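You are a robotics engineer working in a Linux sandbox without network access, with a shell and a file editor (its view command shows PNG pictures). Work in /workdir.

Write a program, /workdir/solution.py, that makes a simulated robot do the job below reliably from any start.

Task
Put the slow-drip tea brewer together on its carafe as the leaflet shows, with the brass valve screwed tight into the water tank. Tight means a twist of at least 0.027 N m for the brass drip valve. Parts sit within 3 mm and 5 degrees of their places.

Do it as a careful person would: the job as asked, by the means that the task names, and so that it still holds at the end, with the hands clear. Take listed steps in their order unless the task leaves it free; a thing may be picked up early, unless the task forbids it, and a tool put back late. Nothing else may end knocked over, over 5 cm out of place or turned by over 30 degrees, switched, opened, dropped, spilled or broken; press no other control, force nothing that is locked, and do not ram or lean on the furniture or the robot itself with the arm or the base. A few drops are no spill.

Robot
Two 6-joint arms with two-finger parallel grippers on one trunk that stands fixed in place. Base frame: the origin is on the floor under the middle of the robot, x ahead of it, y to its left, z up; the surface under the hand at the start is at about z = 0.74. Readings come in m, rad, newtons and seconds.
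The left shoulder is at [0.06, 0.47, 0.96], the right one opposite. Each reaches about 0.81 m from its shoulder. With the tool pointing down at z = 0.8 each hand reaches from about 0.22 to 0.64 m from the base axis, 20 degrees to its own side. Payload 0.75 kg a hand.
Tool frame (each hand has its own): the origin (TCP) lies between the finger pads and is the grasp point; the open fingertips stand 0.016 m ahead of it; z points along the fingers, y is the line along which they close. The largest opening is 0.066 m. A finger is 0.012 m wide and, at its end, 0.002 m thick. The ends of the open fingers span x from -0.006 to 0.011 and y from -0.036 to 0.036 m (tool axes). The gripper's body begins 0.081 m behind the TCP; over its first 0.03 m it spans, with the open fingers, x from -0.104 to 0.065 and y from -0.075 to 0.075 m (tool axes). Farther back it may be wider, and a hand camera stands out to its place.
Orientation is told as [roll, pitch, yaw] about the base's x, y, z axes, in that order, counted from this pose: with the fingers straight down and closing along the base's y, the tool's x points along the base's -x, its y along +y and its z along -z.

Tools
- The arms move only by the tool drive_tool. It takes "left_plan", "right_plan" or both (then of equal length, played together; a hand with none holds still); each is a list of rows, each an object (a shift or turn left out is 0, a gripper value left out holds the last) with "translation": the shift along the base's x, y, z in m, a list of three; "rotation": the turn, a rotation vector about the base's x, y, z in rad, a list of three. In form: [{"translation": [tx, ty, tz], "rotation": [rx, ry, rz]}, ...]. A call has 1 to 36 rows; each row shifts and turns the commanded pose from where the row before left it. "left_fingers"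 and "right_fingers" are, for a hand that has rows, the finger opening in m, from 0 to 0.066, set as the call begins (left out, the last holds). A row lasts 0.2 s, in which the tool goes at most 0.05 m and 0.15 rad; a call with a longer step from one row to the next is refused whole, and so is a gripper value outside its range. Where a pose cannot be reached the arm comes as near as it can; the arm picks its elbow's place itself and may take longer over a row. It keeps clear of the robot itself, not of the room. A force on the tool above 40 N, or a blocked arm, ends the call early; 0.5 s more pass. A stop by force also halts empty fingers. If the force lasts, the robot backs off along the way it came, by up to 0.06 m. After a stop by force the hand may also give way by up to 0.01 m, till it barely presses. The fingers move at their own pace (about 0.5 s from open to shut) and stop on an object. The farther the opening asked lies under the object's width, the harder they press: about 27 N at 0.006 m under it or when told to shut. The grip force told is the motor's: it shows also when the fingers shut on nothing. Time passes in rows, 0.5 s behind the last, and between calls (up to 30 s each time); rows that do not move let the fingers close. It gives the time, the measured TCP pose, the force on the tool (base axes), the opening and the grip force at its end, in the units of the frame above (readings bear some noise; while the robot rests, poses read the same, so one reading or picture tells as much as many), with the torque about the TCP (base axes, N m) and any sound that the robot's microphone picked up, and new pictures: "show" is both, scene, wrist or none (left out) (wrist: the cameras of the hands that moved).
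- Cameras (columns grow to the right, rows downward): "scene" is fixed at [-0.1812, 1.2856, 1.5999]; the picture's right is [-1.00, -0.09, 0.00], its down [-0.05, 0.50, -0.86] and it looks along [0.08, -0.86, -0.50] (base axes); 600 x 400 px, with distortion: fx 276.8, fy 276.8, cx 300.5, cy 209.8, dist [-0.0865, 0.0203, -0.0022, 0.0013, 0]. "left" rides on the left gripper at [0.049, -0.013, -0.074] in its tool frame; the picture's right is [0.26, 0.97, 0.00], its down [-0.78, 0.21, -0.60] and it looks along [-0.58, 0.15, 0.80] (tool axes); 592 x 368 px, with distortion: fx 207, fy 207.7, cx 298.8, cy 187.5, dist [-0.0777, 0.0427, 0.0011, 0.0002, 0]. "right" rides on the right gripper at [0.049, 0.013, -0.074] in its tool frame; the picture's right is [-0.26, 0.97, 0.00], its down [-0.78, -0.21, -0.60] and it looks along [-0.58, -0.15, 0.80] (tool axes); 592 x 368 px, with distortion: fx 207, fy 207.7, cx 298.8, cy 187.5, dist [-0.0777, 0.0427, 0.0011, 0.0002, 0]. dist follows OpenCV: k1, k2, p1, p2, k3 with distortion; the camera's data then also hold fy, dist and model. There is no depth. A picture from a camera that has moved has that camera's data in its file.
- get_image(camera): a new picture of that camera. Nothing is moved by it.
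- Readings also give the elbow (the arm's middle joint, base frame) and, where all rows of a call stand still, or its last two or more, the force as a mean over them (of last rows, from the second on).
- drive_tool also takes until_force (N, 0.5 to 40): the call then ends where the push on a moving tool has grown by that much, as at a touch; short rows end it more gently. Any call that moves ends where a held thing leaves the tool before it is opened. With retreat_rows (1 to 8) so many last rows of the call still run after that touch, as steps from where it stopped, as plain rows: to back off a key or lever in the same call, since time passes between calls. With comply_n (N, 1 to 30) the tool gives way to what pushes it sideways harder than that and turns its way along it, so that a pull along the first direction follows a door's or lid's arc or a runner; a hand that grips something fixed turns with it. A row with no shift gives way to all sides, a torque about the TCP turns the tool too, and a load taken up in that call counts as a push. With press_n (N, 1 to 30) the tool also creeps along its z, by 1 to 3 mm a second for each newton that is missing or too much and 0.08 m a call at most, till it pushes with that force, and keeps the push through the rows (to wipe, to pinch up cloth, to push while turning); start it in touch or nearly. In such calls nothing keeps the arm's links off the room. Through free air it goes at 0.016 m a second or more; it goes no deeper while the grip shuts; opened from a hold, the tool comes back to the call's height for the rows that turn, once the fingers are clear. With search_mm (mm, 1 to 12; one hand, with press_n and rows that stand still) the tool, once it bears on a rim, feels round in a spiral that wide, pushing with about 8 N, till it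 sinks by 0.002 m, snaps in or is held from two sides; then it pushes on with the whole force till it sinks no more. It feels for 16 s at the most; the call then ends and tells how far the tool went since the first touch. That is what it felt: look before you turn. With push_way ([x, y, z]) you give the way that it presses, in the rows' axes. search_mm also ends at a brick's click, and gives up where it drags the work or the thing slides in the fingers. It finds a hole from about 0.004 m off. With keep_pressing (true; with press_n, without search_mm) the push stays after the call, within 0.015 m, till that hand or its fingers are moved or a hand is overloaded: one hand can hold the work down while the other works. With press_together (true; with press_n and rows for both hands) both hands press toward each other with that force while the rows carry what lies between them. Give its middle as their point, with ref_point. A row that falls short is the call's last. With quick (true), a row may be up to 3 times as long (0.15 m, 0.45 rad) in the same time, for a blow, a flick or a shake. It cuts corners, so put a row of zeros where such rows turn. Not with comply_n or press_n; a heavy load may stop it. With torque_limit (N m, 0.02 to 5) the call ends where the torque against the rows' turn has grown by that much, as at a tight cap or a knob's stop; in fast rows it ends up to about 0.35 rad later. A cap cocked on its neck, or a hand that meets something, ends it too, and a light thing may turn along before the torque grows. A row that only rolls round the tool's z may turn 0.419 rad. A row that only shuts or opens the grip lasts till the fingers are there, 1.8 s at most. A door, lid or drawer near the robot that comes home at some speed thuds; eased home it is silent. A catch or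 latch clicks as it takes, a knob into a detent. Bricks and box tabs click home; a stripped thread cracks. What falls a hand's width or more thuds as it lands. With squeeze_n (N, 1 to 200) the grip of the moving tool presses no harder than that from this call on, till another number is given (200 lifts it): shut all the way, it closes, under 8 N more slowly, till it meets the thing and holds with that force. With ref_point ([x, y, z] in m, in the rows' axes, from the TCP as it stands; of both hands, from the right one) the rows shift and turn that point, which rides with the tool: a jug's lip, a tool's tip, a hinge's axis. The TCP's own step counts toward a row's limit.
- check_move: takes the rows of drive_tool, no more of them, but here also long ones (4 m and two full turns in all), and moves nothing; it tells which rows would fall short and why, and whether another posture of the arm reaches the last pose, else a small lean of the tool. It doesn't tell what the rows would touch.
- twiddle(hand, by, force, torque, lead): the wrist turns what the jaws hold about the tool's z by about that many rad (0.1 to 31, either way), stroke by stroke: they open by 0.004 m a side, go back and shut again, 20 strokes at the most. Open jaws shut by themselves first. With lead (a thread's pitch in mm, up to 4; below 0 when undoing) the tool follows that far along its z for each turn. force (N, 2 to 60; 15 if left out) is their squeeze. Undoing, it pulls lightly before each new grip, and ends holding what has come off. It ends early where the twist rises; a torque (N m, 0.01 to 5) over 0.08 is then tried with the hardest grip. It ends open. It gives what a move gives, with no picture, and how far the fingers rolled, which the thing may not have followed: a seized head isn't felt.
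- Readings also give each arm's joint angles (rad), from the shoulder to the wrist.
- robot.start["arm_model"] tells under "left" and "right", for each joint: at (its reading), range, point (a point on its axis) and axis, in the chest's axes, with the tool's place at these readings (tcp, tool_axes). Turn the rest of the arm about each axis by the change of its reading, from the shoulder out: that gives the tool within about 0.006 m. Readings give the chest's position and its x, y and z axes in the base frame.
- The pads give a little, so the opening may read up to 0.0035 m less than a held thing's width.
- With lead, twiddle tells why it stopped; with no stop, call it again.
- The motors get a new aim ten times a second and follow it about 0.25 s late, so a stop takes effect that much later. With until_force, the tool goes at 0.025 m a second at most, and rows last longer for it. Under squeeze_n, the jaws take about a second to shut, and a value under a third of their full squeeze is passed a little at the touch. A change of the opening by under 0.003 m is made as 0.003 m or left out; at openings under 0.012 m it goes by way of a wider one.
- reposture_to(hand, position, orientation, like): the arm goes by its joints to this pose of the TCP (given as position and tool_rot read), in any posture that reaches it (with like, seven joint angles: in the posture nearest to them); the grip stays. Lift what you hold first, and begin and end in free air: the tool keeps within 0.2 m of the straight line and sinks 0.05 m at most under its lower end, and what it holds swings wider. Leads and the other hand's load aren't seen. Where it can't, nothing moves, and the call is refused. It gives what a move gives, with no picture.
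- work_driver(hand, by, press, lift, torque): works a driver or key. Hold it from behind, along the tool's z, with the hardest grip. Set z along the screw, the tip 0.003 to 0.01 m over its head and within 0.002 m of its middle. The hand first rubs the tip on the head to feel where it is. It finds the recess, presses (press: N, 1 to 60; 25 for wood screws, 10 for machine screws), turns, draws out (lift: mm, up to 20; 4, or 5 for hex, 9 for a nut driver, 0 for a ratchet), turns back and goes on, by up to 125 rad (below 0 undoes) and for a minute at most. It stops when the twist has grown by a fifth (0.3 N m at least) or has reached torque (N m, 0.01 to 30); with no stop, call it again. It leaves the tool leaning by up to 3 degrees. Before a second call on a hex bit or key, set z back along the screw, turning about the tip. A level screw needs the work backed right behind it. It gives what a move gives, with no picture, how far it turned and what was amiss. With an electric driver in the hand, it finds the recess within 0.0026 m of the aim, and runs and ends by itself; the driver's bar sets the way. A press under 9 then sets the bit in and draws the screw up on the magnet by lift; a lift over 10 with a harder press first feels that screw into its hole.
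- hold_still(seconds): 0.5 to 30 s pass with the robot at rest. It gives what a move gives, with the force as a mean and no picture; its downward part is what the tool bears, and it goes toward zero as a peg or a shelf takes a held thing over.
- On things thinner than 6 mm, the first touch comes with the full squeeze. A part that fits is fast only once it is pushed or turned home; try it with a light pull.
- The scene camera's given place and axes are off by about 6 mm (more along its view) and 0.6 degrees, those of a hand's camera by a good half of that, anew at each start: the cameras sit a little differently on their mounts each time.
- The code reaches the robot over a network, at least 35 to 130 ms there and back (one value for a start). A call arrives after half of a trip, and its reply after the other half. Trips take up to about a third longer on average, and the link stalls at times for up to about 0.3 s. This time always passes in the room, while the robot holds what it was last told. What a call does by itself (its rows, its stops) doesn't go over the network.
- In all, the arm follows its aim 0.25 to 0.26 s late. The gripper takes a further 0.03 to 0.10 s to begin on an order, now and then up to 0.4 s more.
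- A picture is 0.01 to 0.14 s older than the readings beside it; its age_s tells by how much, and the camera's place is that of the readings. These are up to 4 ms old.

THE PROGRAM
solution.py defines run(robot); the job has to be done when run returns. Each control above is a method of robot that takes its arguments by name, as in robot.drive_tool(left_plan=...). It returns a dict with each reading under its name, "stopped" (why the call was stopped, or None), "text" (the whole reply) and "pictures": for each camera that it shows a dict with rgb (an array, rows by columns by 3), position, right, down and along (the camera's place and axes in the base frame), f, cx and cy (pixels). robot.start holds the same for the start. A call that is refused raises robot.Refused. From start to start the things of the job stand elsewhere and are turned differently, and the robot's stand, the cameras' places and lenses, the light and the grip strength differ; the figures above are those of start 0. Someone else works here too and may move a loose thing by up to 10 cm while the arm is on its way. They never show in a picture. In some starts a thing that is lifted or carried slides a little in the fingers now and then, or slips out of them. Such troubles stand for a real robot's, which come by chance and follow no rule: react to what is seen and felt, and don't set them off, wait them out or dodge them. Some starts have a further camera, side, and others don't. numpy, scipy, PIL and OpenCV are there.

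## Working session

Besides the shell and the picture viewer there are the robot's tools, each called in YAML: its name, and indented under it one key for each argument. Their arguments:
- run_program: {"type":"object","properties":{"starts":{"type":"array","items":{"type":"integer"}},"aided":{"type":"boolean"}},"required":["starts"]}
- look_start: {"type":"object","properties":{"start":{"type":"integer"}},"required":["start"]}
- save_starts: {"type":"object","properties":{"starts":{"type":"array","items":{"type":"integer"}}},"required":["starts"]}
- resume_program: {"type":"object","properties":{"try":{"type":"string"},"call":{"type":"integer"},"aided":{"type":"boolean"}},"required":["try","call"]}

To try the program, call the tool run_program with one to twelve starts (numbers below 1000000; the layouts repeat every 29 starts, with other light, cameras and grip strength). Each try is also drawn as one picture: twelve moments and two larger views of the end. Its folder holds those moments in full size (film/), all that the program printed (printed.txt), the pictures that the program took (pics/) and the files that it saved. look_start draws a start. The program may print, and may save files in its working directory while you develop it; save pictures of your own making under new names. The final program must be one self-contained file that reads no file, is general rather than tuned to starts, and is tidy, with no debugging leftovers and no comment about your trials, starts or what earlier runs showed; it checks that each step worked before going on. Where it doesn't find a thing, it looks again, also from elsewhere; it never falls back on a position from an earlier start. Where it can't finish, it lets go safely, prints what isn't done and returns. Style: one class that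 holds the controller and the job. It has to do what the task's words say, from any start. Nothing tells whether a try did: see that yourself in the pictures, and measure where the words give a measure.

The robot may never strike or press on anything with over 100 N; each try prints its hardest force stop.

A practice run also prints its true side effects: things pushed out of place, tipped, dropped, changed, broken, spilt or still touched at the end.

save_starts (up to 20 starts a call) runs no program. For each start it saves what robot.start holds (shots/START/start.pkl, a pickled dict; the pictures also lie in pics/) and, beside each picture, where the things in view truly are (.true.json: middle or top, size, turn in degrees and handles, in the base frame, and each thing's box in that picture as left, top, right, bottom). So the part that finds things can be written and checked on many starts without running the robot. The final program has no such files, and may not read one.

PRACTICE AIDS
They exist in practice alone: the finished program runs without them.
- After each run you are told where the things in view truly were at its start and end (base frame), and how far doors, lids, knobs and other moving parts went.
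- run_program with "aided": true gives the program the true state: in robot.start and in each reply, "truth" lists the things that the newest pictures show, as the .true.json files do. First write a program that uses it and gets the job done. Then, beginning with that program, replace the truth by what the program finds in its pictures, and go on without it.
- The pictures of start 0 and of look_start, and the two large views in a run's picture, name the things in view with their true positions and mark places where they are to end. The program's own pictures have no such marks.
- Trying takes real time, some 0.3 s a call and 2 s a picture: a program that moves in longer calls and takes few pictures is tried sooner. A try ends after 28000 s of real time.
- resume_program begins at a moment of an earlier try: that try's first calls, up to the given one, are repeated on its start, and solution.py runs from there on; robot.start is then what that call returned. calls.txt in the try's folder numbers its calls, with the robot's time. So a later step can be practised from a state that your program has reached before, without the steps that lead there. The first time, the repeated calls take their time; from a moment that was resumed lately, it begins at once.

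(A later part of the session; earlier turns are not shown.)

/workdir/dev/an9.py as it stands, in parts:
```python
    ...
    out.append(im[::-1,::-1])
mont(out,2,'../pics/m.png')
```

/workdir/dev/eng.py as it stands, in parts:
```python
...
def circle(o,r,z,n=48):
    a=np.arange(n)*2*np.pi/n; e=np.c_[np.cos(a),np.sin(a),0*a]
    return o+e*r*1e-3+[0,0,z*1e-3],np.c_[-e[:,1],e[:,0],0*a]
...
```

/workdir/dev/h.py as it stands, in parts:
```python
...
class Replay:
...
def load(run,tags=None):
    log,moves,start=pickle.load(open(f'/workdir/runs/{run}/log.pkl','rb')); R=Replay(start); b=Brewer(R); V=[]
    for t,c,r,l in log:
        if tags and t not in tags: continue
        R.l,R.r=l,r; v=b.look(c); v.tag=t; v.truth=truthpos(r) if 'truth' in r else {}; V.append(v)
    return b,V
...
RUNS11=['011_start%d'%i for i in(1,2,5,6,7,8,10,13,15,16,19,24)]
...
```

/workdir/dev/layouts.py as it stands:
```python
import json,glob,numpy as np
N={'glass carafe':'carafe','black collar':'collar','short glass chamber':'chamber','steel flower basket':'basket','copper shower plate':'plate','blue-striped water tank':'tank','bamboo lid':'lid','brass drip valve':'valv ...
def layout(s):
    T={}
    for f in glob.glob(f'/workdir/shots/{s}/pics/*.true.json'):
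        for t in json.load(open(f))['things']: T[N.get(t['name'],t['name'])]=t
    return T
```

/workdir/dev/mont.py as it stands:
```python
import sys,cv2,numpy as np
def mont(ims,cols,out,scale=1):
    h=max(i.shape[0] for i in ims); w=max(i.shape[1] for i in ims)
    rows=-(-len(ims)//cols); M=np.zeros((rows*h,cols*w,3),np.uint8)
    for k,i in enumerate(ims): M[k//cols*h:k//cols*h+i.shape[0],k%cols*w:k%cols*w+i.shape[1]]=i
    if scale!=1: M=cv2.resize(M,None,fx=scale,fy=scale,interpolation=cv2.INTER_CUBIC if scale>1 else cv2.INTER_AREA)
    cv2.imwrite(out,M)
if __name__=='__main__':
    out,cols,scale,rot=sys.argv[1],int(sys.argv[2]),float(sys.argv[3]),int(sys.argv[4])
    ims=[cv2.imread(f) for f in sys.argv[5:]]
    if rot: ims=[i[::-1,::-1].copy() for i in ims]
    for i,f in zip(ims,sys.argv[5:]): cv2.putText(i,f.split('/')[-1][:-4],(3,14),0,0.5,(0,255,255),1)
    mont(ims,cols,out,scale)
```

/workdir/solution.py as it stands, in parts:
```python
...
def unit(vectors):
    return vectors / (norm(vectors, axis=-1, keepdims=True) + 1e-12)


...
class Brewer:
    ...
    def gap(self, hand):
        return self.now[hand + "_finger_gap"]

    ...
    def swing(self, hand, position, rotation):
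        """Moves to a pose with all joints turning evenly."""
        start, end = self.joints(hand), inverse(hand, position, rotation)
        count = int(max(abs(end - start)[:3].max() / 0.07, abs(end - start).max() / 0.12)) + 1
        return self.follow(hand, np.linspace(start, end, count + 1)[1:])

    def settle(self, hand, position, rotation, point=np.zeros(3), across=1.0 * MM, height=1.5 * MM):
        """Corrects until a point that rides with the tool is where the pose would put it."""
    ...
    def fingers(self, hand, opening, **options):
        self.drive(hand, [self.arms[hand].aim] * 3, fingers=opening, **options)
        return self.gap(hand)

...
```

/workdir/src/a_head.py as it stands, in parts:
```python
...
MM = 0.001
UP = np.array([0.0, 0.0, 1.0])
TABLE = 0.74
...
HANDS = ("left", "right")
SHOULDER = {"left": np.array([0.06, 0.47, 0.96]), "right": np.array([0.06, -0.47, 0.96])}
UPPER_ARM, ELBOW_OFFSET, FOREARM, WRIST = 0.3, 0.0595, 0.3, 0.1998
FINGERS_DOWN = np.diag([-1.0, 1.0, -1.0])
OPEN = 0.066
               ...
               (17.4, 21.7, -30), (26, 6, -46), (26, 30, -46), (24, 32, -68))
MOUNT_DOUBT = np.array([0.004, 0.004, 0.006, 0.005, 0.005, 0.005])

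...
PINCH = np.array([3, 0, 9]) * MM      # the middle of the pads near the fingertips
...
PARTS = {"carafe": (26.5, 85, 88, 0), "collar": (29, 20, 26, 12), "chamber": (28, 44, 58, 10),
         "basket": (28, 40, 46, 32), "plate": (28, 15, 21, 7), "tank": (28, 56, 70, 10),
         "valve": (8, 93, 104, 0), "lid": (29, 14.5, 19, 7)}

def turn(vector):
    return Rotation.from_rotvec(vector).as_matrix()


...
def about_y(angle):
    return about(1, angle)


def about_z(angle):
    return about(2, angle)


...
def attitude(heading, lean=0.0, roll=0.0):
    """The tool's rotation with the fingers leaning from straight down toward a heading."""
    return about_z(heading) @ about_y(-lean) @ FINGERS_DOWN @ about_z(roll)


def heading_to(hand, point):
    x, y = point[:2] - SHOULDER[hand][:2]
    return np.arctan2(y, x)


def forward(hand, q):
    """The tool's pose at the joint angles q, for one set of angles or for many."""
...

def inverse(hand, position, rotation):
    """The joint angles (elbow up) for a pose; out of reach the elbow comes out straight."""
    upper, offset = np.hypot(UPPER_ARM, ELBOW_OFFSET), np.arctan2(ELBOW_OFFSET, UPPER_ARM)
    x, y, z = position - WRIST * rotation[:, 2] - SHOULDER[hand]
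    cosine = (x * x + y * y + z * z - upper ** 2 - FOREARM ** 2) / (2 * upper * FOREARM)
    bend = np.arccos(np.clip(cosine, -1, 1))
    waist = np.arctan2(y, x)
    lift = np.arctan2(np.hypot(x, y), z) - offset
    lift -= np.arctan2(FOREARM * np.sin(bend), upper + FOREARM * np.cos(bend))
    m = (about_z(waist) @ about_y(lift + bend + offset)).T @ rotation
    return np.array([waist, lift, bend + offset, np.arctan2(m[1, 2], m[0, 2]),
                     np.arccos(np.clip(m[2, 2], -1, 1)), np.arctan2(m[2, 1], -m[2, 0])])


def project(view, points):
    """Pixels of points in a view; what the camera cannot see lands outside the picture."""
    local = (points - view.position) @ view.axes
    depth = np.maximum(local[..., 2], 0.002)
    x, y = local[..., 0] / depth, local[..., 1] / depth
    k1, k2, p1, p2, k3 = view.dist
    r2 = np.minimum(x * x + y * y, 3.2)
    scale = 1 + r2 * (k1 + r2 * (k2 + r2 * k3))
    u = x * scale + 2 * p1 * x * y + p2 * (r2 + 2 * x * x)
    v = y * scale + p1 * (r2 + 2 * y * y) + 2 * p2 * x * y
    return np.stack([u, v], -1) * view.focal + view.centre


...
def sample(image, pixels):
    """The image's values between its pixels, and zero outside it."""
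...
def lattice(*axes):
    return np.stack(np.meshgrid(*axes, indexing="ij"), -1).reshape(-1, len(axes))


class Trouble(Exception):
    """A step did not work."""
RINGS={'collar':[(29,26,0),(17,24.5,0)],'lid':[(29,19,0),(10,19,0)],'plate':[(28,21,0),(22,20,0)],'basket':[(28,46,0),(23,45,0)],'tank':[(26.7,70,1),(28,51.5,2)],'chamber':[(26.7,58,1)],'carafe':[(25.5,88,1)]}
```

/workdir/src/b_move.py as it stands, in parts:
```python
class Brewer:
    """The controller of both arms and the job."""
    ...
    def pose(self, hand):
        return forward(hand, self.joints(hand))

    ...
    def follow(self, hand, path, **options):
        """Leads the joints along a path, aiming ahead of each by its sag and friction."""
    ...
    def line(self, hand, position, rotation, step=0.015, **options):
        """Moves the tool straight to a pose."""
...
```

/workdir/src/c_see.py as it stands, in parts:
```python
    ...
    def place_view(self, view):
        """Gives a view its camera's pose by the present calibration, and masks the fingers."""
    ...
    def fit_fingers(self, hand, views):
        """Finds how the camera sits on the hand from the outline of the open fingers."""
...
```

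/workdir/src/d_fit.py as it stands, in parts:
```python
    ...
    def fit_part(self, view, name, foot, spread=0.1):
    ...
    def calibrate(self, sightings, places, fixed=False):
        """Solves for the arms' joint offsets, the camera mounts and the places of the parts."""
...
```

```bash
cd /workdir; python - <<'E'
s=open('/workdir/src/a_head.py').read()
s=s.replace('''MOUNT_DOUBT =''','''# Points on the hand for keeping it clear (mm, tool frame, one side; fingers from the inner face).
FINGER_POINTS = ((-1, 2, 15), (8, 2, 15), (-7, 9, 0), (11, 9, 0), (-13, 15, -15), (14, 15, -15),
                 (-18, 22, -30), (17, 22, -30), (-24, 30, -46), (28, 30, -46), (28, 4, -46),
                 (-24, 42, -65), (28, 42, -65))
BODY_POINTS = ((-45, 75, -81), (0, 75, -81), (35, 75, -81), (-45, 75, -111), (35, 75, -111),
               (-60, 45, -81), (-104, 35, -81), (-104, 0, -81), (-70, 0, -81), (-104, 35, -130),
               (45, 45, -81), (65, 32, -74), (65, 0, -74), (65, 32, -115), (65, 0, -115),
               (40, 30, -150), (40, 30, -190), (0, 45, -150), (0, 45, -190), (-40, 30, -170))
MOUNT_DOUBT =''')
open('/workdir/src/a_head.py','w').write(s)
E
cat > src/f_plan.py <<'E'
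    # ------------------------------------------------------------------ planning

    @staticmethod
    def seat(name):
        """The height of a part's foot above the table once it is in the tower."""
        height = 0
        for below, (_, _, tall, sunk) in PARTS.items():
            if below == name:
                return (VALVE_SEAT if name == "valve" else height - sunk) * MM
            if below != "valve":
                height += tall - sunk

    @staticmethod
    def obstacles(feet, but=None):
        """The parts as upright cylinders: x, y, radius and top."""
        cylinders = [(0, 0, 0, 0)]
        for name, (x, y, z) in feet.items():
            if name != but:
                cylinders.append((x, y, PARTS[name][0] * MM, z + PARTS[name][2] * MM))
                if name == "carafe":
                    cylinders.append((x, y, CARAFE_SWEEP, z + 0.078))
                if name == "valve":
                    cylinders.append((x, y, 0.036, z + 0.011))
        return np.array(cylinders)

    @staticmethod
    def slack(q):
        """How far joint angles are from the ends of their useful range."""
        return np.minimum(q - JOINT_RANGE[0], JOINT_RANGE[1] - q).min(-1)

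    def clearance(self, hand, q, cylinders, load=None):
        """The least distance of the hand, the forearm and a held part from everything else."""
        side = np.vstack([np.array(FINGER_POINTS) * MM + [0, OPEN / 2, 0], np.array(BODY_POINTS) * MM])
        cloud = np.vstack([side, side * [1, -1, 1]])
        position, rotation = forward(hand, q)
        points = position[..., None, :] + cloud @ np.swapaxes(rotation, -1, -2)
        body = np.maximum(points[..., 0] - 0.16, points[..., 2] - 0.88).min(-1)
        table = points[..., 2:len(FINGER_POINTS), 2].min(-1) - TABLE + 0.02
        fore = (about_z(q[..., 0]) @ about_y(q[..., 1] + q[..., 2]))[..., None, :, 2]
        wrist = (position - WRIST * rotation[..., 2])[..., None, :]
        blobs = [(points, 0, 0), (wrist - np.arange(0, 0.3, 0.04)[:, None] * fore, 0.04, 0.04)]
        if load is not None:
            radius = CARAFE_SWEEP if load.name == "carafe" else PARTS[load.name][0] * MM
            blobs.append(((position + rotation @ load.foot)[..., None, :], radius, 0))
        room = np.minimum(body, table)
        for centres, wide, deep in blobs:
            apart = norm(centres[..., None, :2] - cylinders[:, :2], axis=-1) - cylinders[:, 2] - wide
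            room = np.minimum(room, np.maximum(apart, centres[..., None, 2] - deep - cylinders[:, 3]).min((-1, -2)))
        return room

    @staticmethod
    def grip_pose(name, foot, rotation):
        return foot + UP * PARTS[name][1] * MM - rotation @ PINCH, rotation

    def best_grip(self, hand, lean, name, foot, feet, rise):
        """The best way to hold a part at a place with this lean: (merit, rotation).

        The hand has to fit there, backed off along the fingers, and lifted by rise."""
        ahead = heading_to(hand, foot)
        swerves = np.arange(-2.4, 2.5, 0.3) if lean == 0 else np.arange(-0.75, 0.8, 0.15)
        rotations = np.array([attitude(ahead + swerve, lean) for swerve in swerves])
        position = self.grip_pose(name, foot, rotations)[0][:, None]
        back = -rotations[:, None, :, 2] * STANDOFF
        ways = np.concatenate([0 * back, 0.5 * back, back, 0 * back + rise * UP], 1)
        q = inverse(hand, position + ways, rotations[:, None])
        room = self.clearance(hand, q, self.obstacles(feet, name)).min(1)
        slack = self.slack(q).min(1)
        merit = np.minimum(room, 0.03) - 0.004 * abs(swerves) * (1 + 2 * (lean > 0)) - 0.012 * lean
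        merit -= 0.04 * np.maximum(0.2 - slack, 0)
        merit = np.where((slack > 0) & (room > 0.006), merit + 0.03, 0)
        return merit.max(), rotations[merit.argmax()]

    def plan_carry(self, name, feet, goal):
        """The best hand, lean and headings for carrying a part to a place, or None."""
        best = None
        for hand in HANDS:
            for lean in LEANS[:1] if name == "valve" else LEANS:
                pick = self.best_grip(hand, lean, name, feet[name], feet, 0.03)
                if pick[0] > (best.merit if best else 0):
                    rise = RISE[name] * MM if goal[2] > TABLE + 0.02 else 0.03
                    put = self.best_grip(hand, lean, name, goal, feet, rise)
                    merit = min(pick[0], put[0]) - 0.002 * lean
                    if merit > (best.merit if best else 0):
                        best = SimpleNamespace(merit=merit, hand=hand, lean=lean, pick=pick[1], put=put[1])
        return best

E
python - <<'E'
s=open('/workdir/src/a_head.py').read()
old=s[s.index('def inverse('):s.index('def project(')]
new='''def inverse(hand, position, rotation):
    """The joint angles (elbow up) for poses; out of reach the elbow comes out straight."""
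    upper, offset = np.hypot(UPPER_ARM, ELBOW_OFFSET), np.arctan2(ELBOW_OFFSET, UPPER_ARM)
    x, y, z = np.moveaxis(position - WRIST * rotation[..., 2] - SHOULDER[hand], -1, 0)
    cosine = (x * x + y * y + z * z - upper ** 2 - FOREARM ** 2) / (2 * upper * FOREARM)
    bend = np.arccos(np.clip(cosine, -1, 1))
    waist = np.arctan2(y, x)
    lift = np.arctan2(np.hypot(x, y), z) - offset
    lift = lift - np.arctan2(FOREARM * np.sin(bend), upper + FOREARM * np.cos(bend))
    m = about_y(-lift - bend - offset) @ about_z(-waist) @ rotation
    return np.stack([waist, lift, bend + offset, np.arctan2(m[..., 1, 2], m[..., 0, 2]),
                     np.arccos(np.clip(m[..., 2, 2], -1, 1)), np.arctan2(m[..., 2, 1], -m[..., 2, 0])], -1)


'''
s=s.replace(old,new)
s=s.replace('''

def turn(vector):''','''VALVE_SEAT = 170
RISE = {"collar": 30, "chamber": 28, "basket": 48, "plate": 25, "tank": 28, "valve": 55, "lid": 50}
CARAFE_SWEEP = 0.078        # the carafe's radius with its handle, whichever way that points
STANDOFF = 0.05             # how far the hand stands back along its fingers to look at a part
LEANS = (0, 0.15, 0.3, 0.42, 0.54, 0.64, 0.74)
JOINT_RANGE = np.array([[-2, -1.2, 0.5, -1.2, 0.25, -2.7], [2, 1.2, 2.6, 1.2, 2.1, 2.7]])


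def turn(vector):''',1)
open('/workdir/src/a_head.py','w').write(s)
E
cd dev; cat > p1.py <<'E'
from h import *
from layouts import layout
start=pickle.load(open('/workdir/shots/0/start.pkl','rb')); b=Brewer(Replay(start))
for s in range(29):
    T=layout(s); F={n:np.array(T[n]['centre'][:2]+[T[n]['foot_top_z'][0]]) for n in PARTS if n in T}
    t=time.time(); res=[]
    for xy in [F['carafe'][:2]]+list(lattice(np.arange(0.29,0.46,0.03),np.arange(0.0,0.25,0.03))):
        if norm(xy-SHOULDER['left'][:2])>0.52: continue
        room=min(norm(F[n][:2]-xy) for n in F if n!='carafe')
        stay=(xy==F['carafe'][:2]).all()
        if room<0.115 and not stay: continue
        feet=dict(F); ms=[]
        for n in F:
            goal=np.r_[xy,TABLE+b.seat(n)]
            if n=='carafe' and stay: continue
            p=b.plan_carry(n,feet,goal); ms.append((p.merit,n[:4]+':'+p.hand[0]+'%.0f'%np.degrees(p.lean)) if p else (0,n[:4]+':--')); feet[n]=goal
        res.append((-sum(m[0]==0 for m in ms),min(m[0] for m in ms if m[0]>0),xy,room,stay,[m[1] for m in ms]))
    if not res: print(s,'no spot'); continue
    r=max(res,key=lambda r:r[:2]); print(s,len(res),r[0],round(r[1],3),r[2]*100,round(r[3],2),r[4],*r[5],round(time.time()-t,1))
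E
python p1.py
```

```text
0 1 -1 0.032 [41.  9.] 0.13 False cara:l9 coll:l0 cham:l24 bask:l0 plat:l17 tank:l0 valv:-- lid:l9 0.3
1 no spot
2 27 0 0.033 [29.  3.] 0.13 False cara:r0 coll:l0 cham:r0 bask:l17 plat:r9 tank:r17 valv:l0 lid:l0 7.8
3 12 0 0.035 [29.  3.] 0.16 False cara:r9 coll:l0 cham:r0 bask:l9 plat:r9 tank:l0 valv:l0 lid:l0 3.1
4 3 0 0.035 [29.  3.] 0.12 False cara:l0 coll:l0 cham:r0 bask:l9 plat:r9 tank:l0 valv:l0 lid:l0 0.9
5 8 0 0.035 [29.  3.] 0.17 False cara:l0 coll:l0 cham:l9 bask:l0 plat:r9 tank:r17 valv:l0 lid:l0 2.0
6 2 0 0.035 [29.  3.] 0.12 False cara:l0 coll:l0 cham:l24 bask:l0 plat:r9 tank:l9 valv:l0 lid:l0 0.4
7 26 0 0.033 [29.  3.] 0.12 False cara:l0 coll:l0 cham:r0 bask:l17 plat:r9 tank:r42 valv:l0 lid:l0 7.1
8 22 0 0.035 [29.  6.] 0.15 False cara:l31 coll:l0 cham:r9 bask:l0 plat:r9 tank:r17 valv:l0 lid:l0 6.5
9 4 -1 0.031 [29. 24.] 0.15 False cara:l17 coll:l0 cham:-- bask:l0 plat:l9 tank:l17 valv:l0 lid:l24 1.0
10 no spot
11 15 0 0.032 [29.  6.] 0.14 False cara:l24 coll:l0 cham:r9 bask:l0 plat:r9 tank:r17 valv:l0 lid:r17 3.9
12 3 -3 0.031 [44. 21.] 0.12 False cara:l0 coll:l0 cham:-- bask:l24 plat:-- tank:-- valv:l0 lid:l0 0.9
13 35 0 0.035 [29.  3.] 0.22 False cara:l0 coll:l0 cham:l24 bask:l0 plat:r9 tank:l0 valv:l0 lid:l0 9.7
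14 6 0 0.033 [29.  3.] 0.15 False cara:l0 coll:r0 cham:r0 bask:l0 plat:r17 tank:r9 valv:l0 lid:l0 1.4
15 30 0 0.029 [32.  6.] 0.18 False cara:l0 coll:l0 cham:l0 bask:l0 plat:r17 tank:r17 valv:l0 lid:l31 8.4
16 17 0 0.031 [29.  3.] 0.16 False cara:l24 coll:l0 cham:r0 bask:r24 plat:r9 tank:r37 valv:l0 lid:l0 4.7
17 8 0 0.024 [32.  3.] 0.12 False cara:l0 coll:r0 cham:l0 bask:l37 plat:r37 tank:r9 valv:l0 lid:l24 2.4
18 no spot
19 13 0 0.037 [29.  9.] 0.13 False cara:l0 coll:l0 cham:l0 plat:r17 tank:r24 valv:l0 lid:l0 2.8
20 12 0 0.033 [29.  9.] 0.13 False cara:l0 coll:l0 cham:r9 bask:l0 plat:r17 tank:l24 valv:l0 lid:l0 3.5
21 1 -2 0.017 [41.  9.] 0.12 False cara:l17 coll:l17 cham:l0 bask:l0 plat:r31 tank:-- valv:-- lid:l0 0.3
22 3 -3 0.031 [29. 21.] 0.12 False cara:r42 coll:l0 cham:l24 bask:l24 plat:-- tank:-- valv:l0 lid:-- 1.0
23 10 0 0.031 [41. 15.] 0.12 False cara:l0 coll:l0 cham:l0 bask:l0 plat:l24 tank:l31 valv:l0 lid:l0 2.4
24 no spot
25 no spot
26 12 0 0.035 [29.  3.] 0.2 False cara:r9 coll:l0 cham:r0 bask:r0 plat:r9 tank:r9 valv:l0 lid:l0 3.5
27 1 -2 0.031 [29. 24.] 0.12 False cara:-- coll:l0 cham:l0 bask:l24 plat:l0 tank:-- valv:l0 lid:l0 0.3
28 29 0 0.035 [29.  3.] 0.14 False cara:r17 coll:r0 cham:r0 bask:l0 plat:r9 tank:r9 valv:l0 lid:l9 9.5
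```

```bash
cd /workdir/dev; python - <<'E'
from h import *
cal=pickle.load(open('cal11.pkl','rb')); ims=[]
for run in RUNS11:
    b,V=load(run,['survey'])
    for h in HANDS: b.arms[h].offsets,b.arms[h].mount=cal[run][h][:6],cal[run][h][6:]
    G=lattice(np.arange(1.0,0.1,-0.003),np.arange(0.8,-0.7,-0.003),[TABLE]).reshape(300,500,3); S=[]
    for v in V:
        b.place_view(v); px=project(v,G); im=sample(v.rgb.astype(np.float32),px); im[sample(v.free,px)<1]=np.nan; S.append(im)
    m=np.nan_to_num(np.nanmedian(S,0)).astype(np.uint8)[...,::-1].copy()
    for x in(0.2,0.25,0.65): cv2.line(m,(0,int((1-x)/.003)),(500,int((1-x)/.003)),(0,0,255))
    for n,f in V[0].truth.items(): cv2.circle(m,(int((.8-f[1])/.003),int((1-f[0])/.003)),9,(255,0,0))
    cv2.putText(m,run,(3,15),0,.5,(0,255,255)); ims.append(m)
mont(ims,4,'../pics/m.png',0.9)
E
```

```text
<stdin>:9: RuntimeWarning: All-NaN slice encountered
```

View /workdir/pics/m.png

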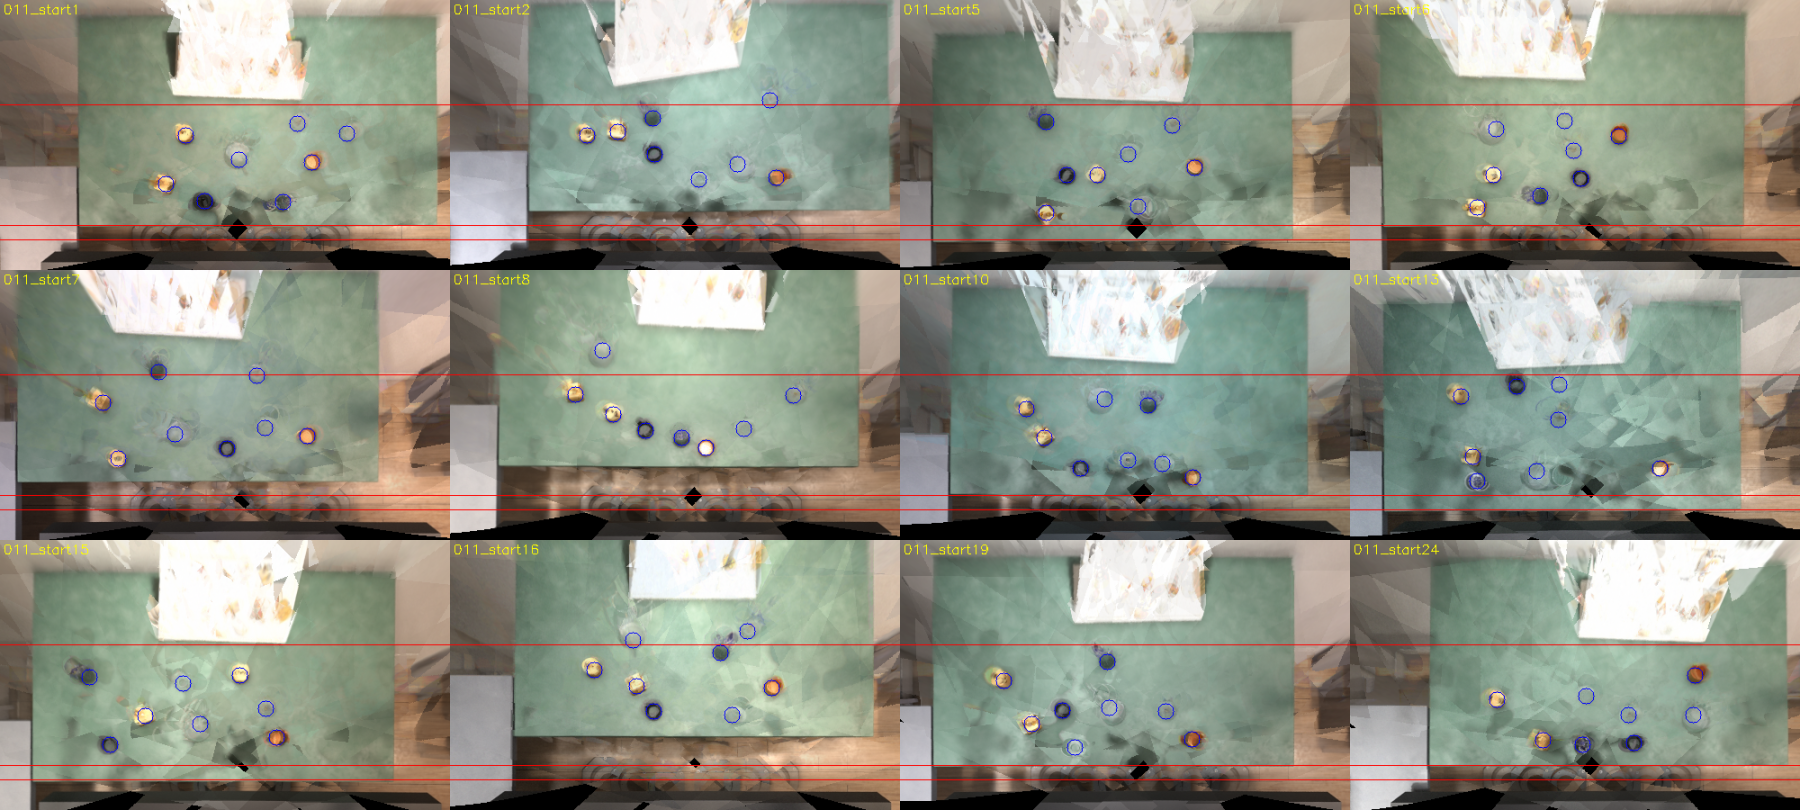

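```bash
cd /workdir; cat >> src/f_plan.py <<'E'
    def route(self, hand, position, rotation):
        """The lowest clear joint path to a pose: up, across and down."""
        load = self.arms[hand].load
        cylinders = self.obstacles(self.feet, load.name if load else None)
        ends = [self.pose(hand), (position, rotation)]

        def riser(end, height, reach):
            at, axes = end
            wrist = at + UP * max(height - at[2], 0) - WRIST * axes[:, 2] - SHOULDER[hand]
            wrist[:2] *= min(1, np.sqrt(max(reach ** 2 - wrist[2] ** 2, 0.04)) / norm(wrist[:2]))
            top = SHOULDER[hand] + wrist + WRIST * axes[:, 2]
            t = np.linspace(0, 1, int(norm(top - at) / 0.025) + 2)[:, None]
            return inverse(hand, at + (top - at) * np.where([0, 0, 1], t, t * t), axes)

        best = None
        for cost, height, reach in sorted((h + 0.8 * (0.597 - r), h, r) for h in np.arange(0.8, 1.2, 0.03)
                                          for r in (0.597, 0.55, 0.5, 0.45)):
            up, down = (riser(end, height, reach) for end in ends)
            turns = abs(down[-1] - up[-1])
            across = np.linspace(up[-1], down[-1], int(max(turns[:3].max() / 0.06, turns.max() / 0.12)) + 2)
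            path = np.vstack([up, across[1:-1], down[::-1]])
            room = self.clearance(hand, path, cylinders, load)
            tool = forward(hand, path)[0]
            room = np.minimum(room, 0.62 + 0.45 * (tool[:, 2] - TABLE) - tool[:, 0] + (tool[:, 2] > 1.04))
            way = np.r_[0, np.cumsum(norm(np.diff(tool, axis=0), axis=1) + 0.05 * abs(np.diff(path[:, 5])))]
            wanted = np.minimum(np.minimum(room[0] + 0.3 * way, room[-1] + 0.3 * (way[-1] - way)) - 0.004, 0.03)
            spare = min((room - wanted).min(), self.slack(path[1:]).min() + 0.08)
            if best is None or spare > best[0]:
                best = spare, path
            if spare >= 0:
                break
        if best[0] < -0.015:
            raise Trouble(f"there is no clear way for the {hand} hand")
        return best[1][1:]

    def travel(self, hand, position, rotation, **options):
        return self.follow(hand, self.route(hand, position, rotation), **options)

    def tower(self, site, name):
        """The feet of the parts that stand in the tower when this one's turn comes."""
        names = list(PARTS)
        return {n: np.r_[site, TABLE + self.seat(n)] for n in names[:names.index(name)]}

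    def in_the_way(self, site):
        """The loose parts that have to leave before a tower is built there, and the job's cost."""
        blockers, cost = [], 0
        for name, foot in self.feet.items():
            if name == "carafe" and norm(foot[:2] - site) < 0.001:
                continue
            feet = {**self.feet, **self.tower(site, name)}
            plan = self.plan_carry(name, feet, np.r_[site, TABLE + self.seat(name)])
            apart = norm(foot[:2] - site)
            if name != "carafe" and apart < (0.122 if plan else 0.17):
                blockers.append(name)
            cost += 1 + 20 * (0.04 - plan.merit) if plan and name not in blockers else 2.6 + 99 * (name == "valve")
        return blockers, cost

    def choose_site(self):
        """Where the tower will stand: the left hand must get above it, upright, with the valve."""
        left = SHOULDER["left"][:2]
        sites = [left + reach * np.array([np.cos(a), np.sin(a)])
                 for reach in (0.485, 0.44) for a in np.arange(-1.1, -0.2, 0.05)]
        sites = [s for s in sites if s[0] > self.table_edge + 0.065][::1]
        if norm(self.feet["carafe"][:2] - left) < 0.49:
            sites.append(self.feet["carafe"][:2])
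        return min(sites, key=lambda site: self.in_the_way(site)[1])

    def free_spot(self, name):
        """A clear place on the table that the part can be brought to and from there to the tower."""
        others = np.array([foot[:2] for n, foot in self.feet.items() if n != name])
        spots = lattice(np.arange(self.table_edge + 0.06, 0.58, 0.025), np.arange(-0.33, 0.46, 0.025))
        room = norm(spots[:, None] - others, axis=-1).min(1)
        room = np.minimum(room, norm(spots - self.feet["carafe"][:2], axis=1) - 0.03 + (name == "carafe"))
        room = np.minimum(room, norm(spots - self.site, axis=1) - 0.06)
        price = norm(spots - self.feet[name][:2], axis=1) - 3 * np.minimum(room, 0.13)
        best = None
        for spot in [spots[i] for i in np.argsort(price) if room[i] > 0.09][:60]:
            foot = np.r_[spot, TABLE]
            onward = self.plan_carry(name, {**self.feet, **self.tower(self.site, name), name: foot},
                                     np.r_[self.site, TABLE + self.seat(name)])
            there = onward and self.plan_carry(name, self.feet, foot)
            if there:
                merit = onward.merit + min(there.merit, 0.045)
                if best is None or merit > best[0] + 0.002:
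                    best = merit, foot
                if merit > 0.085:
                    break
        return best and best[1]

E
python - <<'E'
s=open('/workdir/src/a_head.py').read()
s=s.replace('"valve": 55','"valve": 80')
open('/workdir/src/a_head.py','w').write(s)
E
cd dev; cat > p2.py <<'E'
from h import *
from layouts import layout
start=pickle.load(open('/workdir/shots/0/start.pkl','rb')); b=Brewer(Replay(start))
EDGE={1:.25,2:.3,5:.21,6:.25,7:.295,8:.35,10:.255,13:.21,15:.25,16:.35,19:.25,24:.25}
def setq(h,p,R): b.now=dict(b.now); b.now[h+'_position']=p; b.now[h+'_tool_rot']=Rotation.from_matrix(R@FINGERS_DOWN).as_euler('xyz')
def carry(n,goal):
    p=b.plan_carry(n,b.feet,goal)
    if not p: return None
    h=p.hand; a=b.arms[h]; setq(h,np.array([.3,.55 if h=='left' else -.55,1.08]),attitude(0)); at,R=b.grip_pose(n,b.feet[n],p.pick); o=''
    try:
        b.route(h,at-R[:,2]*STANDOFF,R); setq(h,at+0.03*UP,R); a.load=SimpleNamespace(name=n,foot=(b.feet[n]-at)@R)
        at,R=b.grip_pose(n,goal,p.put); path=b.route(h,at+UP*(RISE[n]*MM if goal[2]>0.76 else 0.03),R); o='^%.0f'%(forward(h,path)[0][:,2].max()*100-74)
    except Trouble as e: o='!!ROUTE'
    a.load=None; b.feet[n]=goal
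    return n[:4]+('' if norm(goal[:2]-b.site)<.001 else '*')+':'+h[0]+'%.0f'%np.degrees(p.lean)+'/%.0f'%(p.merit*1e3)+o
for s in [int(a) for a in sys.argv[1:]] or range(29):
    T=layout(s); b.feet={n:np.array(T[n]['centre'][:2]+[T[n]['foot_top_z'][0]]) for n in PARTS if n in T}
    b.table_edge=EDGE.get(s,min(min(f[0] for f in b.feet.values())-0.055,0.35))
    t=time.time(); b.site=b.choose_site(); out=[]
    def aside(n):
        sp=b.free_spot(n); out.append(carry(n,sp) if sp is not None else n+':NOSPOT')
    for n in b.in_the_way(b.site)[0]: aside(n)
    for n in b.feet:
        goal=np.r_[b.site,TABLE+b.seat(n)]
        if norm(goal-b.feet[n])<.001: continue
        r=carry(n,goal)
        if not r: aside(n); r=carry(n,goal)
        out.append(r or n+':FAIL')
    print(s,round(b.table_edge,2),(b.site*100).round(),*out,round(time.time()-t),flush=True)
E
python p2.py
```

```text
0 0.23 [32. 11.] lid*:l0/56^9 cara:l9/58^18 coll:l0/39^15 cham:l24/47^20 bask:l0/37^24 plat:l17/32^23 tank:l0/60^28 valv:l0/49^37 lid:l0/37^33 15
1 0.25 [32.  6.] coll*:l0/51^9 cara:l17/56^13 coll:l0/39^21 cham:r9/55^21 bask:r17/33^25 plat:r17/33^25 tank:r17/56^30 valv:l0/47^39 lid:l0/37^33 14
2 0.3 [37. 15.] cara:r31/47^22 coll:l0/39^15 cham:l9/55^19 bask:l17/33^26 plat*:r0/60^6 plat:l31/29^23 tank:r42/44^30 valv:l0/49^39 lid:l0/37^33 11
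3 0.35 [48. 34.] collar:NOSPOT cara:l31/45^22 collar:NOSPOT collar:FAIL cham*:r0/60^8 cham:l37/43^18 bask:l9/35^25 plat*:r17/56^6 plat:l37/23^23 tank:l0/59^28 valv:l0/49^39 lid:l0/37^33 15
4 0.23 [30.  5.] tank*:l0/60^10 cara:l0/60^13 coll:l0/39^15 cham:r9/55^22 bask:l9/35^25 plat:r9/35^24 tank:l0/54^30 valv:l0/47^39 lid:l0/37^34 9
5 0.21 [28.  4.] cara:l0/60^12 coll:l0/39^15 cham:l9/55^22 bask:l0/37^24 plat:r9/35^24 tank:r17/56^30 valv:l0/47^38 lid:l0/37^33 10
6 0.25 [37. 15.] bask*:l9/58^13 cara:l0/60^15 coll:l0/37^19 cham:l24/36^20 bask:l0/37^25 plat:r42/27^24 tank:l9/58^28 valv:l0/49^37 lid:l0/37^33 14
7 0.29 [36.  9.] coll*:l0/49^6 cara:l0/60^15 coll:l0/39^15 cham:r24/51^21 bask:l17/33^25 plat:r24/31^25 tank:r42/46^30 valv:l0/47^39 lid:l0/37^34 14
8 0.35 [46. 28.] lid*:l0/57^12 cara:l31/45^29 coll:l0/39^30 cham*:r0/60^8 cham:l37/42^20 bask:l0/37^25 plat:l17/33^26 tank*:r0/60^10 tank:l42/43^30 valv:l0/49^39 lid:l0/37^33 14
9 0.26 [33. 13.] bask*:l0/60^8 cara:l17/56^13 coll:l0/39^15 cham:r24/50^22 bask:l0/37^24 plat:l9/35^25 tank:l17/56^29 valv:l0/49^39 lid:l24/31^35 13
10 0.26 [46. 20.] cara:l17/56^13 coll:l0/39^36 cham:l9/53^22 bask:l31/29^26 plat:l31/29^26 tank:l0/60^30 valv:l0/47^39 lid:l0/37^33 10
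11 0.35 [41. 14.] bask*:l0/59^8 cara:l24/54^16 coll:l0/39^15 cham:r37/41^21 bask:l0/37^24 plat*:r0/59^6 plat:l31/29^22 tank:r42/38^30 valv:l0/47^39 lid:l9/35^33 12
12 0.28 [36.  9.] coll*:l9/49^36 cara:l0/60^12 coll:l0/39^16 cham:r17/48^19 bask:l24/31^25 plat:r24/31^24 tank:r24/46^29 valv:l0/47^39 lid:l0/37^36 14
13 0.21 [28.  4.] cara:l0/60^13 coll:l0/39^15 cham:l24/45^19 bask:l0/37^26 plat:r9/35^25 tank:l0/60^30 valv:l0/47^38 lid:l0/37^33 10
14 0.26 [44. 24.] lid*:l0/53^6 cara:l0/60^24 coll:l31/24^16 cham*:r0/60^8 cham:l31/44^20 bask:l0/37^33 plat*:r17/54^6 plat:l9/35^25 tank:NOSPOT tank:FAIL valv:l0/55^35 lid:l0/53^33 21
15 0.25 [39. 13.] coll:l0/39^19 cham:l0/58^21 bask:l0/37^24 plat:l24/31^25 tank:l31/52^29 valv:l0/49^40 lid:r42/23^33 10
16 0.35 [47. 30.] lid*:l9/58^6 cara:l24/51^26 coll:l0/39^18 cham:l37/42^23 bask*:r31/51^8 bask:l0/37^25 plat*:r0/60^6 plat:l42/20^23 tank*:r37/50^10 tank:l42/44^30 valv:l0/49^39 lid:l0/37^33 18
17 0.28 [46. 20.] cara:l0/60^13 coll:l9/37^16 cham:l0/56^42 bask:l37/23^26 plat:l17/33^25 tank*:r0/60^10 tank:l42/43^29 valv:l0/47^39 lid:l24/31^34 9
18 0.24 [52. 30.] cara:l0/60^12 coll:l0/39^15 cham:l9/55^22 bask:l0/37^24 plat*:r0/60^6 plat:l17/33^25 tank:l0/54^30 valv:l0/47^39 lid:l0/37^34 13
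19 0.25 [32.  6.] cara:l0/60^12 coll:l0/39^15 cham:l0/58^22 plat:r17/41^21 tank:r17/56^30 valv:l0/47^37 lid:l0/37^33 7
20 0.24 [32. 11.] cara:l0/60^12 coll:l0/39^15 cham:r17/44^22 bask:l0/37^24 plat:r24/31^25 tank:l24/53^29 valv:l0/49^37 lid:l0/37^33 10
21 0.27 [34.  8.] cham*:r9/51^18 cara:l17/56^13 coll:r17/34^16 cham:r17/53^21 bask:l0/37^25 plat:r17/33^25 tank:r24/44^30 valv:l0/47^39 lid:l0/37^42 9
22 0.26 [32.  6.] lid*:l0/60^9 cara:r17/56^18 coll:l0/39^15 cham:r9/55^19 bask:r24/31^24 plat:r17/33^23 tank:r17/56^28 valv:l0/47^39 lid:l0/37^34 14
23 0.25 [49. 24.] cara:l0/60^15 coll:l0/39^16 cham:l0/58^21 bask:l0/37^25 plat:l24/31^25 tank:l37/51^29 valv:l0/47^42 lid:l0/37^33 9
24 0.25 [52. 30.] lid*:l0/60^6 cara*:r9/58^29 cara:l37/43^28 coll:l24/33^16 cham:l9/53^22 bask:l0/37^24 plate:NOSPOT plate:FAIL tank:l37/49^26 valv:l0/47^39 lid:l0/37^32 20
25 0.3 [41. 14.] cham*:l0/60^8 cara:l24/54^13 coll:l0/39^24 cham:l0/58^22 bask:l0/37^24 plat*:r0/60^6 plat:l17/33^25 tank:r42/43^30 valv:l0/47^39 lid:l0/37^33 11
26 0.27 [34.  8.] cara:l17/56^13 coll:l0/39^15 cham:r17/45^21 bask:r17/33^25 plat:r17/33^24 tank:r24/47^28 valv:l0/47^37 lid:l0/37^33 8
27 0.3 [38. 11.] coll*:l0/56^6 cham*:l17/56^9 cara:r24/54^15 coll:l0/39^15 cham:l17/53^22 bask:l24/31^25 plat:l0/37^24 tank:r31/43^29 valv:l0/47^39 lid:l0/37^33 12
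28 0.26 [33. 13.] cara:r24/54^18 coll:l9/37^16 cham:l24/51^20 bask:l0/37^24 plat:r31/29^24 tank:r31/45^28 valv:l0/49^39 lid:l9/35^34 9
```

```bash
cd /workdir; cat > dev/e13.py <<'E'
import pickle
np.set_printoptions(suppress=True,precision=1,linewidth=200)
NAMES={'glass carafe':'carafe','black collar':'collar','short glass chamber':'chamber','steel flower basket':'basket','copper shower plate':'plate','blue-striped water tank':'tank','bamboo lid':'lid','brass drip valve':'valve','bamboo valve holder':'holder'}
def truthpos(r): return {NAMES[t['name']]:np.array([t['centre'][0],t['centre'][1],t['foot_top_z'][0]]) for t in r['truth'] if t['name'] in NAMES}
class Tap:
    def __init__(s,r): s.r=r; s.start=r.start; s.Refused=r.Refused; s.n=0
    def __getattr__(s,k):
        def f(**a):
            s.n+=1; s.last=getattr(s.r,k)(**a)
            odd=[kk+': '+str(v)[:120] for kk,v in s.last.items() if 'reach' in kk or 'sound' in kk or (kk=='stopped' and v)]
            if odd: print('  call',s.n,k,odd)
            return s.last
        return f
class Aided(Brewer):
    log=[]
    def look(s,h,tag=''):
        v=Brewer.look(s,h); r=s.robot.last; v.truth=truthpos(r); v.raw={NAMES.get(t['name']):t for t in r['truth']}
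        s.log.append((tag,h,r,{k:x for k,x in s.now.items() if k not in('pictures','text','truth')})); return v
    def tell(s,v,n): t=v.raw.get(n); return t and (t['centre'],t['foot_top_z'],t['tilt'])
    def survey(s):
        s.feet={n:f for n,f in truthpos(s.robot.start).items()}; V=[]
        s.swing('right',np.array([0.3,-0.55,1.08]),attitude(0))
        for h in HANDS:
            sg=1 if h=='left' else -1
            for x,y,z,t,sw in [(0.33,0.28,1.0,-0.3,0),(0.32,0.12,1.0,-0.25,0),(0.33,-0.02,0.97,0.15,0.3),(0.48,0.10,0.97,0.15,0),(0.40,0.12,0.95,0.3,-0.5),(0.52,0.28,0.99,-0.1,0),(0.45,0.3,0.97,0,1.0)]:
                p=np.array([x,y*sg,z]); s.swing(h,p,attitude(heading_to(h,p)+sw*sg*(-1 if t==0 else 1),t)); V.append(s.look(h,'survey'))
            s.swing(h,np.array([0.3,0.55*sg,1.08]),attitude(0))
            s.fit_fingers(h,V[-7:])
        for spread in(0.1,0.02):
            S=[];places={}
            for v in V:
                s.place_view(v); s.feet.update(v.truth)
                for n,f in v.truth.items():
                    if n not in RINGS: continue
                    top=f+UP*PARTS[n][2]*MM; ray=top-v.position
                    if norm(ray)>0.45 or unit(ray)[2]>-0.3: continue
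                    r=s.fit_part(v,n,f,spread)
                    if r and r.score>0.4 and r.free>0.8:
                        key=(n,)+tuple(f); places[key]=top; S.append(SimpleNamespace(hand=v.hand,q=v.q,seen=r.seen,key=key))
            s.calibrate(S,places,True)
        s.feet={n:s.feet[n] for n in PARTS}
        s.table_edge=min(min(f[0] for f in s.feet.values())-0.055,0.35)
    def park(s,h):
        s.travel(h,np.array([0.3,0.55 if h=='left' else -0.55,1.08]),attitude(0))
    def carry(s,name,goal,err=np.zeros(3)):
        p=s.plan_carry(name,s.feet,goal); h=p.hand; a=s.arms[h]; other=HANDS[h=='left']
        if abs(s.pose(other)[0][1])<0.5: s.park(other)
        for k in range(3):
            at,R=s.grip_pose(name,s.feet[name],p.pick); s.travel(h,at-R[:,2]*STANDOFF,R); s.line(h,at-R[:,2]*STANDOFF,R)
            v=s.look(h,'pick '+name); old=s.feet[name]; s.feet.update({n:f for n,f in v.truth.items() if n in PARTS})
            if norm(old-s.feet[name])<0.003: break
            print('moved',name); p=s.plan_carry(name,s.feet,goal)
        r=name in RINGS and s.fit_part(v,name,s.feet[name],0.04); d=r.foot-s.feet[name] if r else np.zeros(3)
        at=at+np.r_[d[:2],0]*(norm(d)<0.006)
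        for t in(0.6,0.3,0): s.line(h,at-R[:,2]*STANDOFF*t,R)
        s.settle(h,at,R,across=0.0012 if name!='valve' else 0.0007); s.look(h,'open '+name)
        g=s.fingers(h,0.0); v=s.look(h,'shut '+name); print(name,h,p.lean,'call',s.robot.n,'fit-truth',d*1e3,'gap',g,s.gap(h),s.now[h+'_grip_force'],s.tell(v,name))
        a.load=SimpleNamespace(name=name,foot=(s.feet[name]-at)@R)
        s.line(h,at+0.015*UP,R); s.line(h,at+0.03*UP,R); v=s.look(h,'lift '+name); print('  lifted',s.tell(v,name),s.gap(h))
        tower=goal[2]>0.76; rise=RISE[name]*MM if tower else 0.03
        at,R=s.grip_pose(name,goal,p.put); s.travel(h,at+UP*rise,R); s.line(h,at+UP*rise,R)
        v=s.look(h,'hover '+name); P,Q=s.pose(h); t=v.raw[name]
        a.load.foot=(v.truth[name]-P)@Q; print('  hover',s.tell(v,name),s.gap(h),'in hand',a.load.foot*1e3,'nominal',(goal-at)@R*1e3)
        if tower: goal=np.r_[v.truth.get('carafe',s.feet['carafe'])[:2],goal[2]]
        at=goal+err-R@a.load.foot; sunk=(PARTS[name][3] if name!='valve' else 12)*MM
        s.line(h,at+UP*(sunk+0.009),R); s.settle(h,at+UP*(sunk+0.005),R,a.load.foot); v=s.look(h,'near '+name)
        if name=='valve': return s.valve(h,at,R)
        for z in np.linspace(sunk+0.005,0,int(sunk/0.005)+3)[1:]: s.line(h,at+UP*z,R)
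        v=s.look(h,'down '+name); print('  down',s.tell(v,name),'miss',(s.pose(h)[0]-at)*1e3,s.now[h+'_ft_force'])
        s.fingers(h,OPEN); a.load=None; s.look(h,'free '+name)
        for t in(0.2,0.5,1): s.line(h,at-R[:,2]*STANDOFF*t,R)
        v=s.look(h,'back '+name); print('  placed',s.tell(v,name),'carafe',s.tell(v,'carafe'),'goal',goal*1e3)
        s.feet.update({n:f for n,f in v.truth.items() if n in PARTS})
    def valve(s,h,at,R):
        print('valve near at call',s.robot.n); raise Trouble
    def job(s):
        s.survey(); s.site=s.choose_site(); print('site',s.site*1e3)
        for n in s.in_the_way(s.site)[0]: s.carry(n,s.free_spot(n))
        for n in PARTS:
            goal=np.r_[s.site,TABLE+s.seat(n)]
            if norm(goal-s.feet[n])<0.002: continue
            if not s.plan_carry(n,s.feet,goal): s.carry(n,s.free_spot(n))
            s.carry(n,goal)
            if n=='carafe': s.site=s.feet[n][:2]
def run(robot):
    b=Aided(Tap(robot))
    try: b.job()
    except Trouble as e: print('trouble',e)
    finally: pickle.dump((b.log,{h:np.r_[a.offsets,a.mount] for h,a in b.arms.items()},robot.start),open('log.pkl','wb'))
E
cat src/[a-y]_*.py dev/e13.py > solution.py
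```

```text
(no output)
```

run_program:
  starts: [5]
  aided: true

```text
start 5: the program crashed; ended at 391 s after 303 calls; force stops 0; side effects: none; picture: runs/016_start5/film.png
truly, at the start (base frame, m): glass carafe middle [0.313, 0.006, 0.784], turned 69.0 degrees; black collar middle [0.415, 0.243, 0.753], turned 7.0 degrees; short glass chamber middle [0.487, 0.039, 0.769], turned 169.0 degrees; steel flower basket middle [0.594, 0.312, 0.763], turned -119.0 degrees; copper shower plate middle [0.442, -0.182, 0.75], turned -1.0 degrees; blue-striped water tank middle [0.581, -0.107, 0.775], turned 93.0 degrees; bamboo lid middle [0.418, 0.143, 0.749], turned 160.0 degrees; brass drip valve middle [0.29, 0.313, 0.803], turned -53.0 degrees; bamboo valve holder middle [0.29, 0.313, 0.751], turned -53.0 degrees
truly, at the end (base frame, m): glass carafe middle [0.317, 0.006, 0.784], turned 57.0 degrees; black collar middle [0.317, 0.005, 0.841], turned -4.0 degrees; short glass chamber middle [0.317, 0.005, 0.871], turned 145.0 degrees; steel flower basket middle [0.538, 0.361, 0.763], turned -120.0 degrees; copper shower plate middle [0.317, 0.006, 0.903], turned 23.0 degrees; blue-striped water tank middle [0.317, 0.006, 0.939], turned 118.0 degrees; bamboo lid middle [0.418, 0.143, 0.749], turned 160.0 degrees; brass drip valve middle [0.29, 0.313, 0.803], turned -53.0 degrees; bamboo valve holder middle [0.29, 0.313, 0.751], turned -53.0 degrees
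361, 0.763], [0.74, 0.786], 0) miss [ -22.8  556.9 -220.5] [-1.1, -14.5, 0.2]
  call 222 drive_tool ["left hand out of reach, approached as far as the arm can: row 18 (row 18: the arm would meet the robot's body; short by 0.006 m and 0.0 rad)"]
  call 223 drive_tool ["left hand out of reach, approached as far as the arm can: row 19 (row 19: the arm would meet the robot's body; short by 0.023 m and 0.0 rad)"]
  call 224 drive_tool ["left hand out of reach, approached as far as the arm can: row 21 (row 21: the arm would meet the robot's body; short by 0.008 m and 0.0 rad)"]
  placed ([0.538, 0.361, 0.763], [0.74, 0.786], 0) carafe ([0.317, 0.006, 0.784], [0.74, 0.828], 0) goal [317.   6. 858.]
plate right 0 call 240 fit-truth [0.7 1.1 0.7] gap 0.0551 0.0551 28.1 ([0.441, -0.181, 0.751], [0.74, 0.761], 0)
  lifted ([0.441, -0.18, 0.783], [0.772, 0.793], 0) 0.0551
  hover ([0.316, 0.008, 0.93], [0.919, 0.941], 0) 0.0551 in hand [ 1.3  0.9 22.5] nominal [ 3.  0. 24.]
  down ([0.316, 0.006, 0.909], [0.898, 0.919], 0) miss [ 0.1 -0.5  0.6] [13.8, 22.4, 0.6]
  placed ([0.316, 0.005, 0.903], [0.892, 0.915], 1) carafe ([0.317, 0.006, 0.784], [0.74, 0.828], 0) goal [317.   6. 897.]
tank right 0.3 call 277 fit-truth [2.1 2.2 2.4] gap 0.0551 0.0551 28.6 ([0.582, -0.107, 0.775], [0.74, 0.81], 0)
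  lifted ([0.583, -0.108, 0.806], [0.771, 0.841], 0) 0.0551
  hover ([0.315, 0.009, 0.977], [0.941, 1.012], 1) 0.0548 in hand [18.3  1.2 64.9] nominal [19.5 -0.  62.5]
  down ([0.317, 0.006, 0.943], [0.908, 0.978], 0) miss [ 0.1 -0.6 -0.6] [1.6, 1.8, 4.2]
  placed ([0.317, 0.006, 0.939], [0.904, 0.974], 0) carafe ([0.317, 0.006, 0.784], [0.74, 0.828], 0) goal [317.   6. 908.]
Traceback (most recent call last):
  File "solution.py", line 682, in run
    try: b.job()
         ~~~~~^^
  File "solution.py", line 677, in job
    if not s.plan_carry(n,s.feet,goal): s.carry(n,s.free_spot(n))
                                        ~~~~~~~^^^^^^^^^^^^^^^^^^
  File "solution.py", line 641, in carry
    p=s.plan_carry(name,s.feet,goal); h=p.hand; a=s.arms[h]; other=HANDS[h=='left']
  File "solution.py", line 500, in plan_carry
    rise = RISE[name] * MM if goal[2] > TABLE + 0.02 else 0.03
                              ~~~~^^^
TypeError: 'NoneType' object is not subscriptable
```

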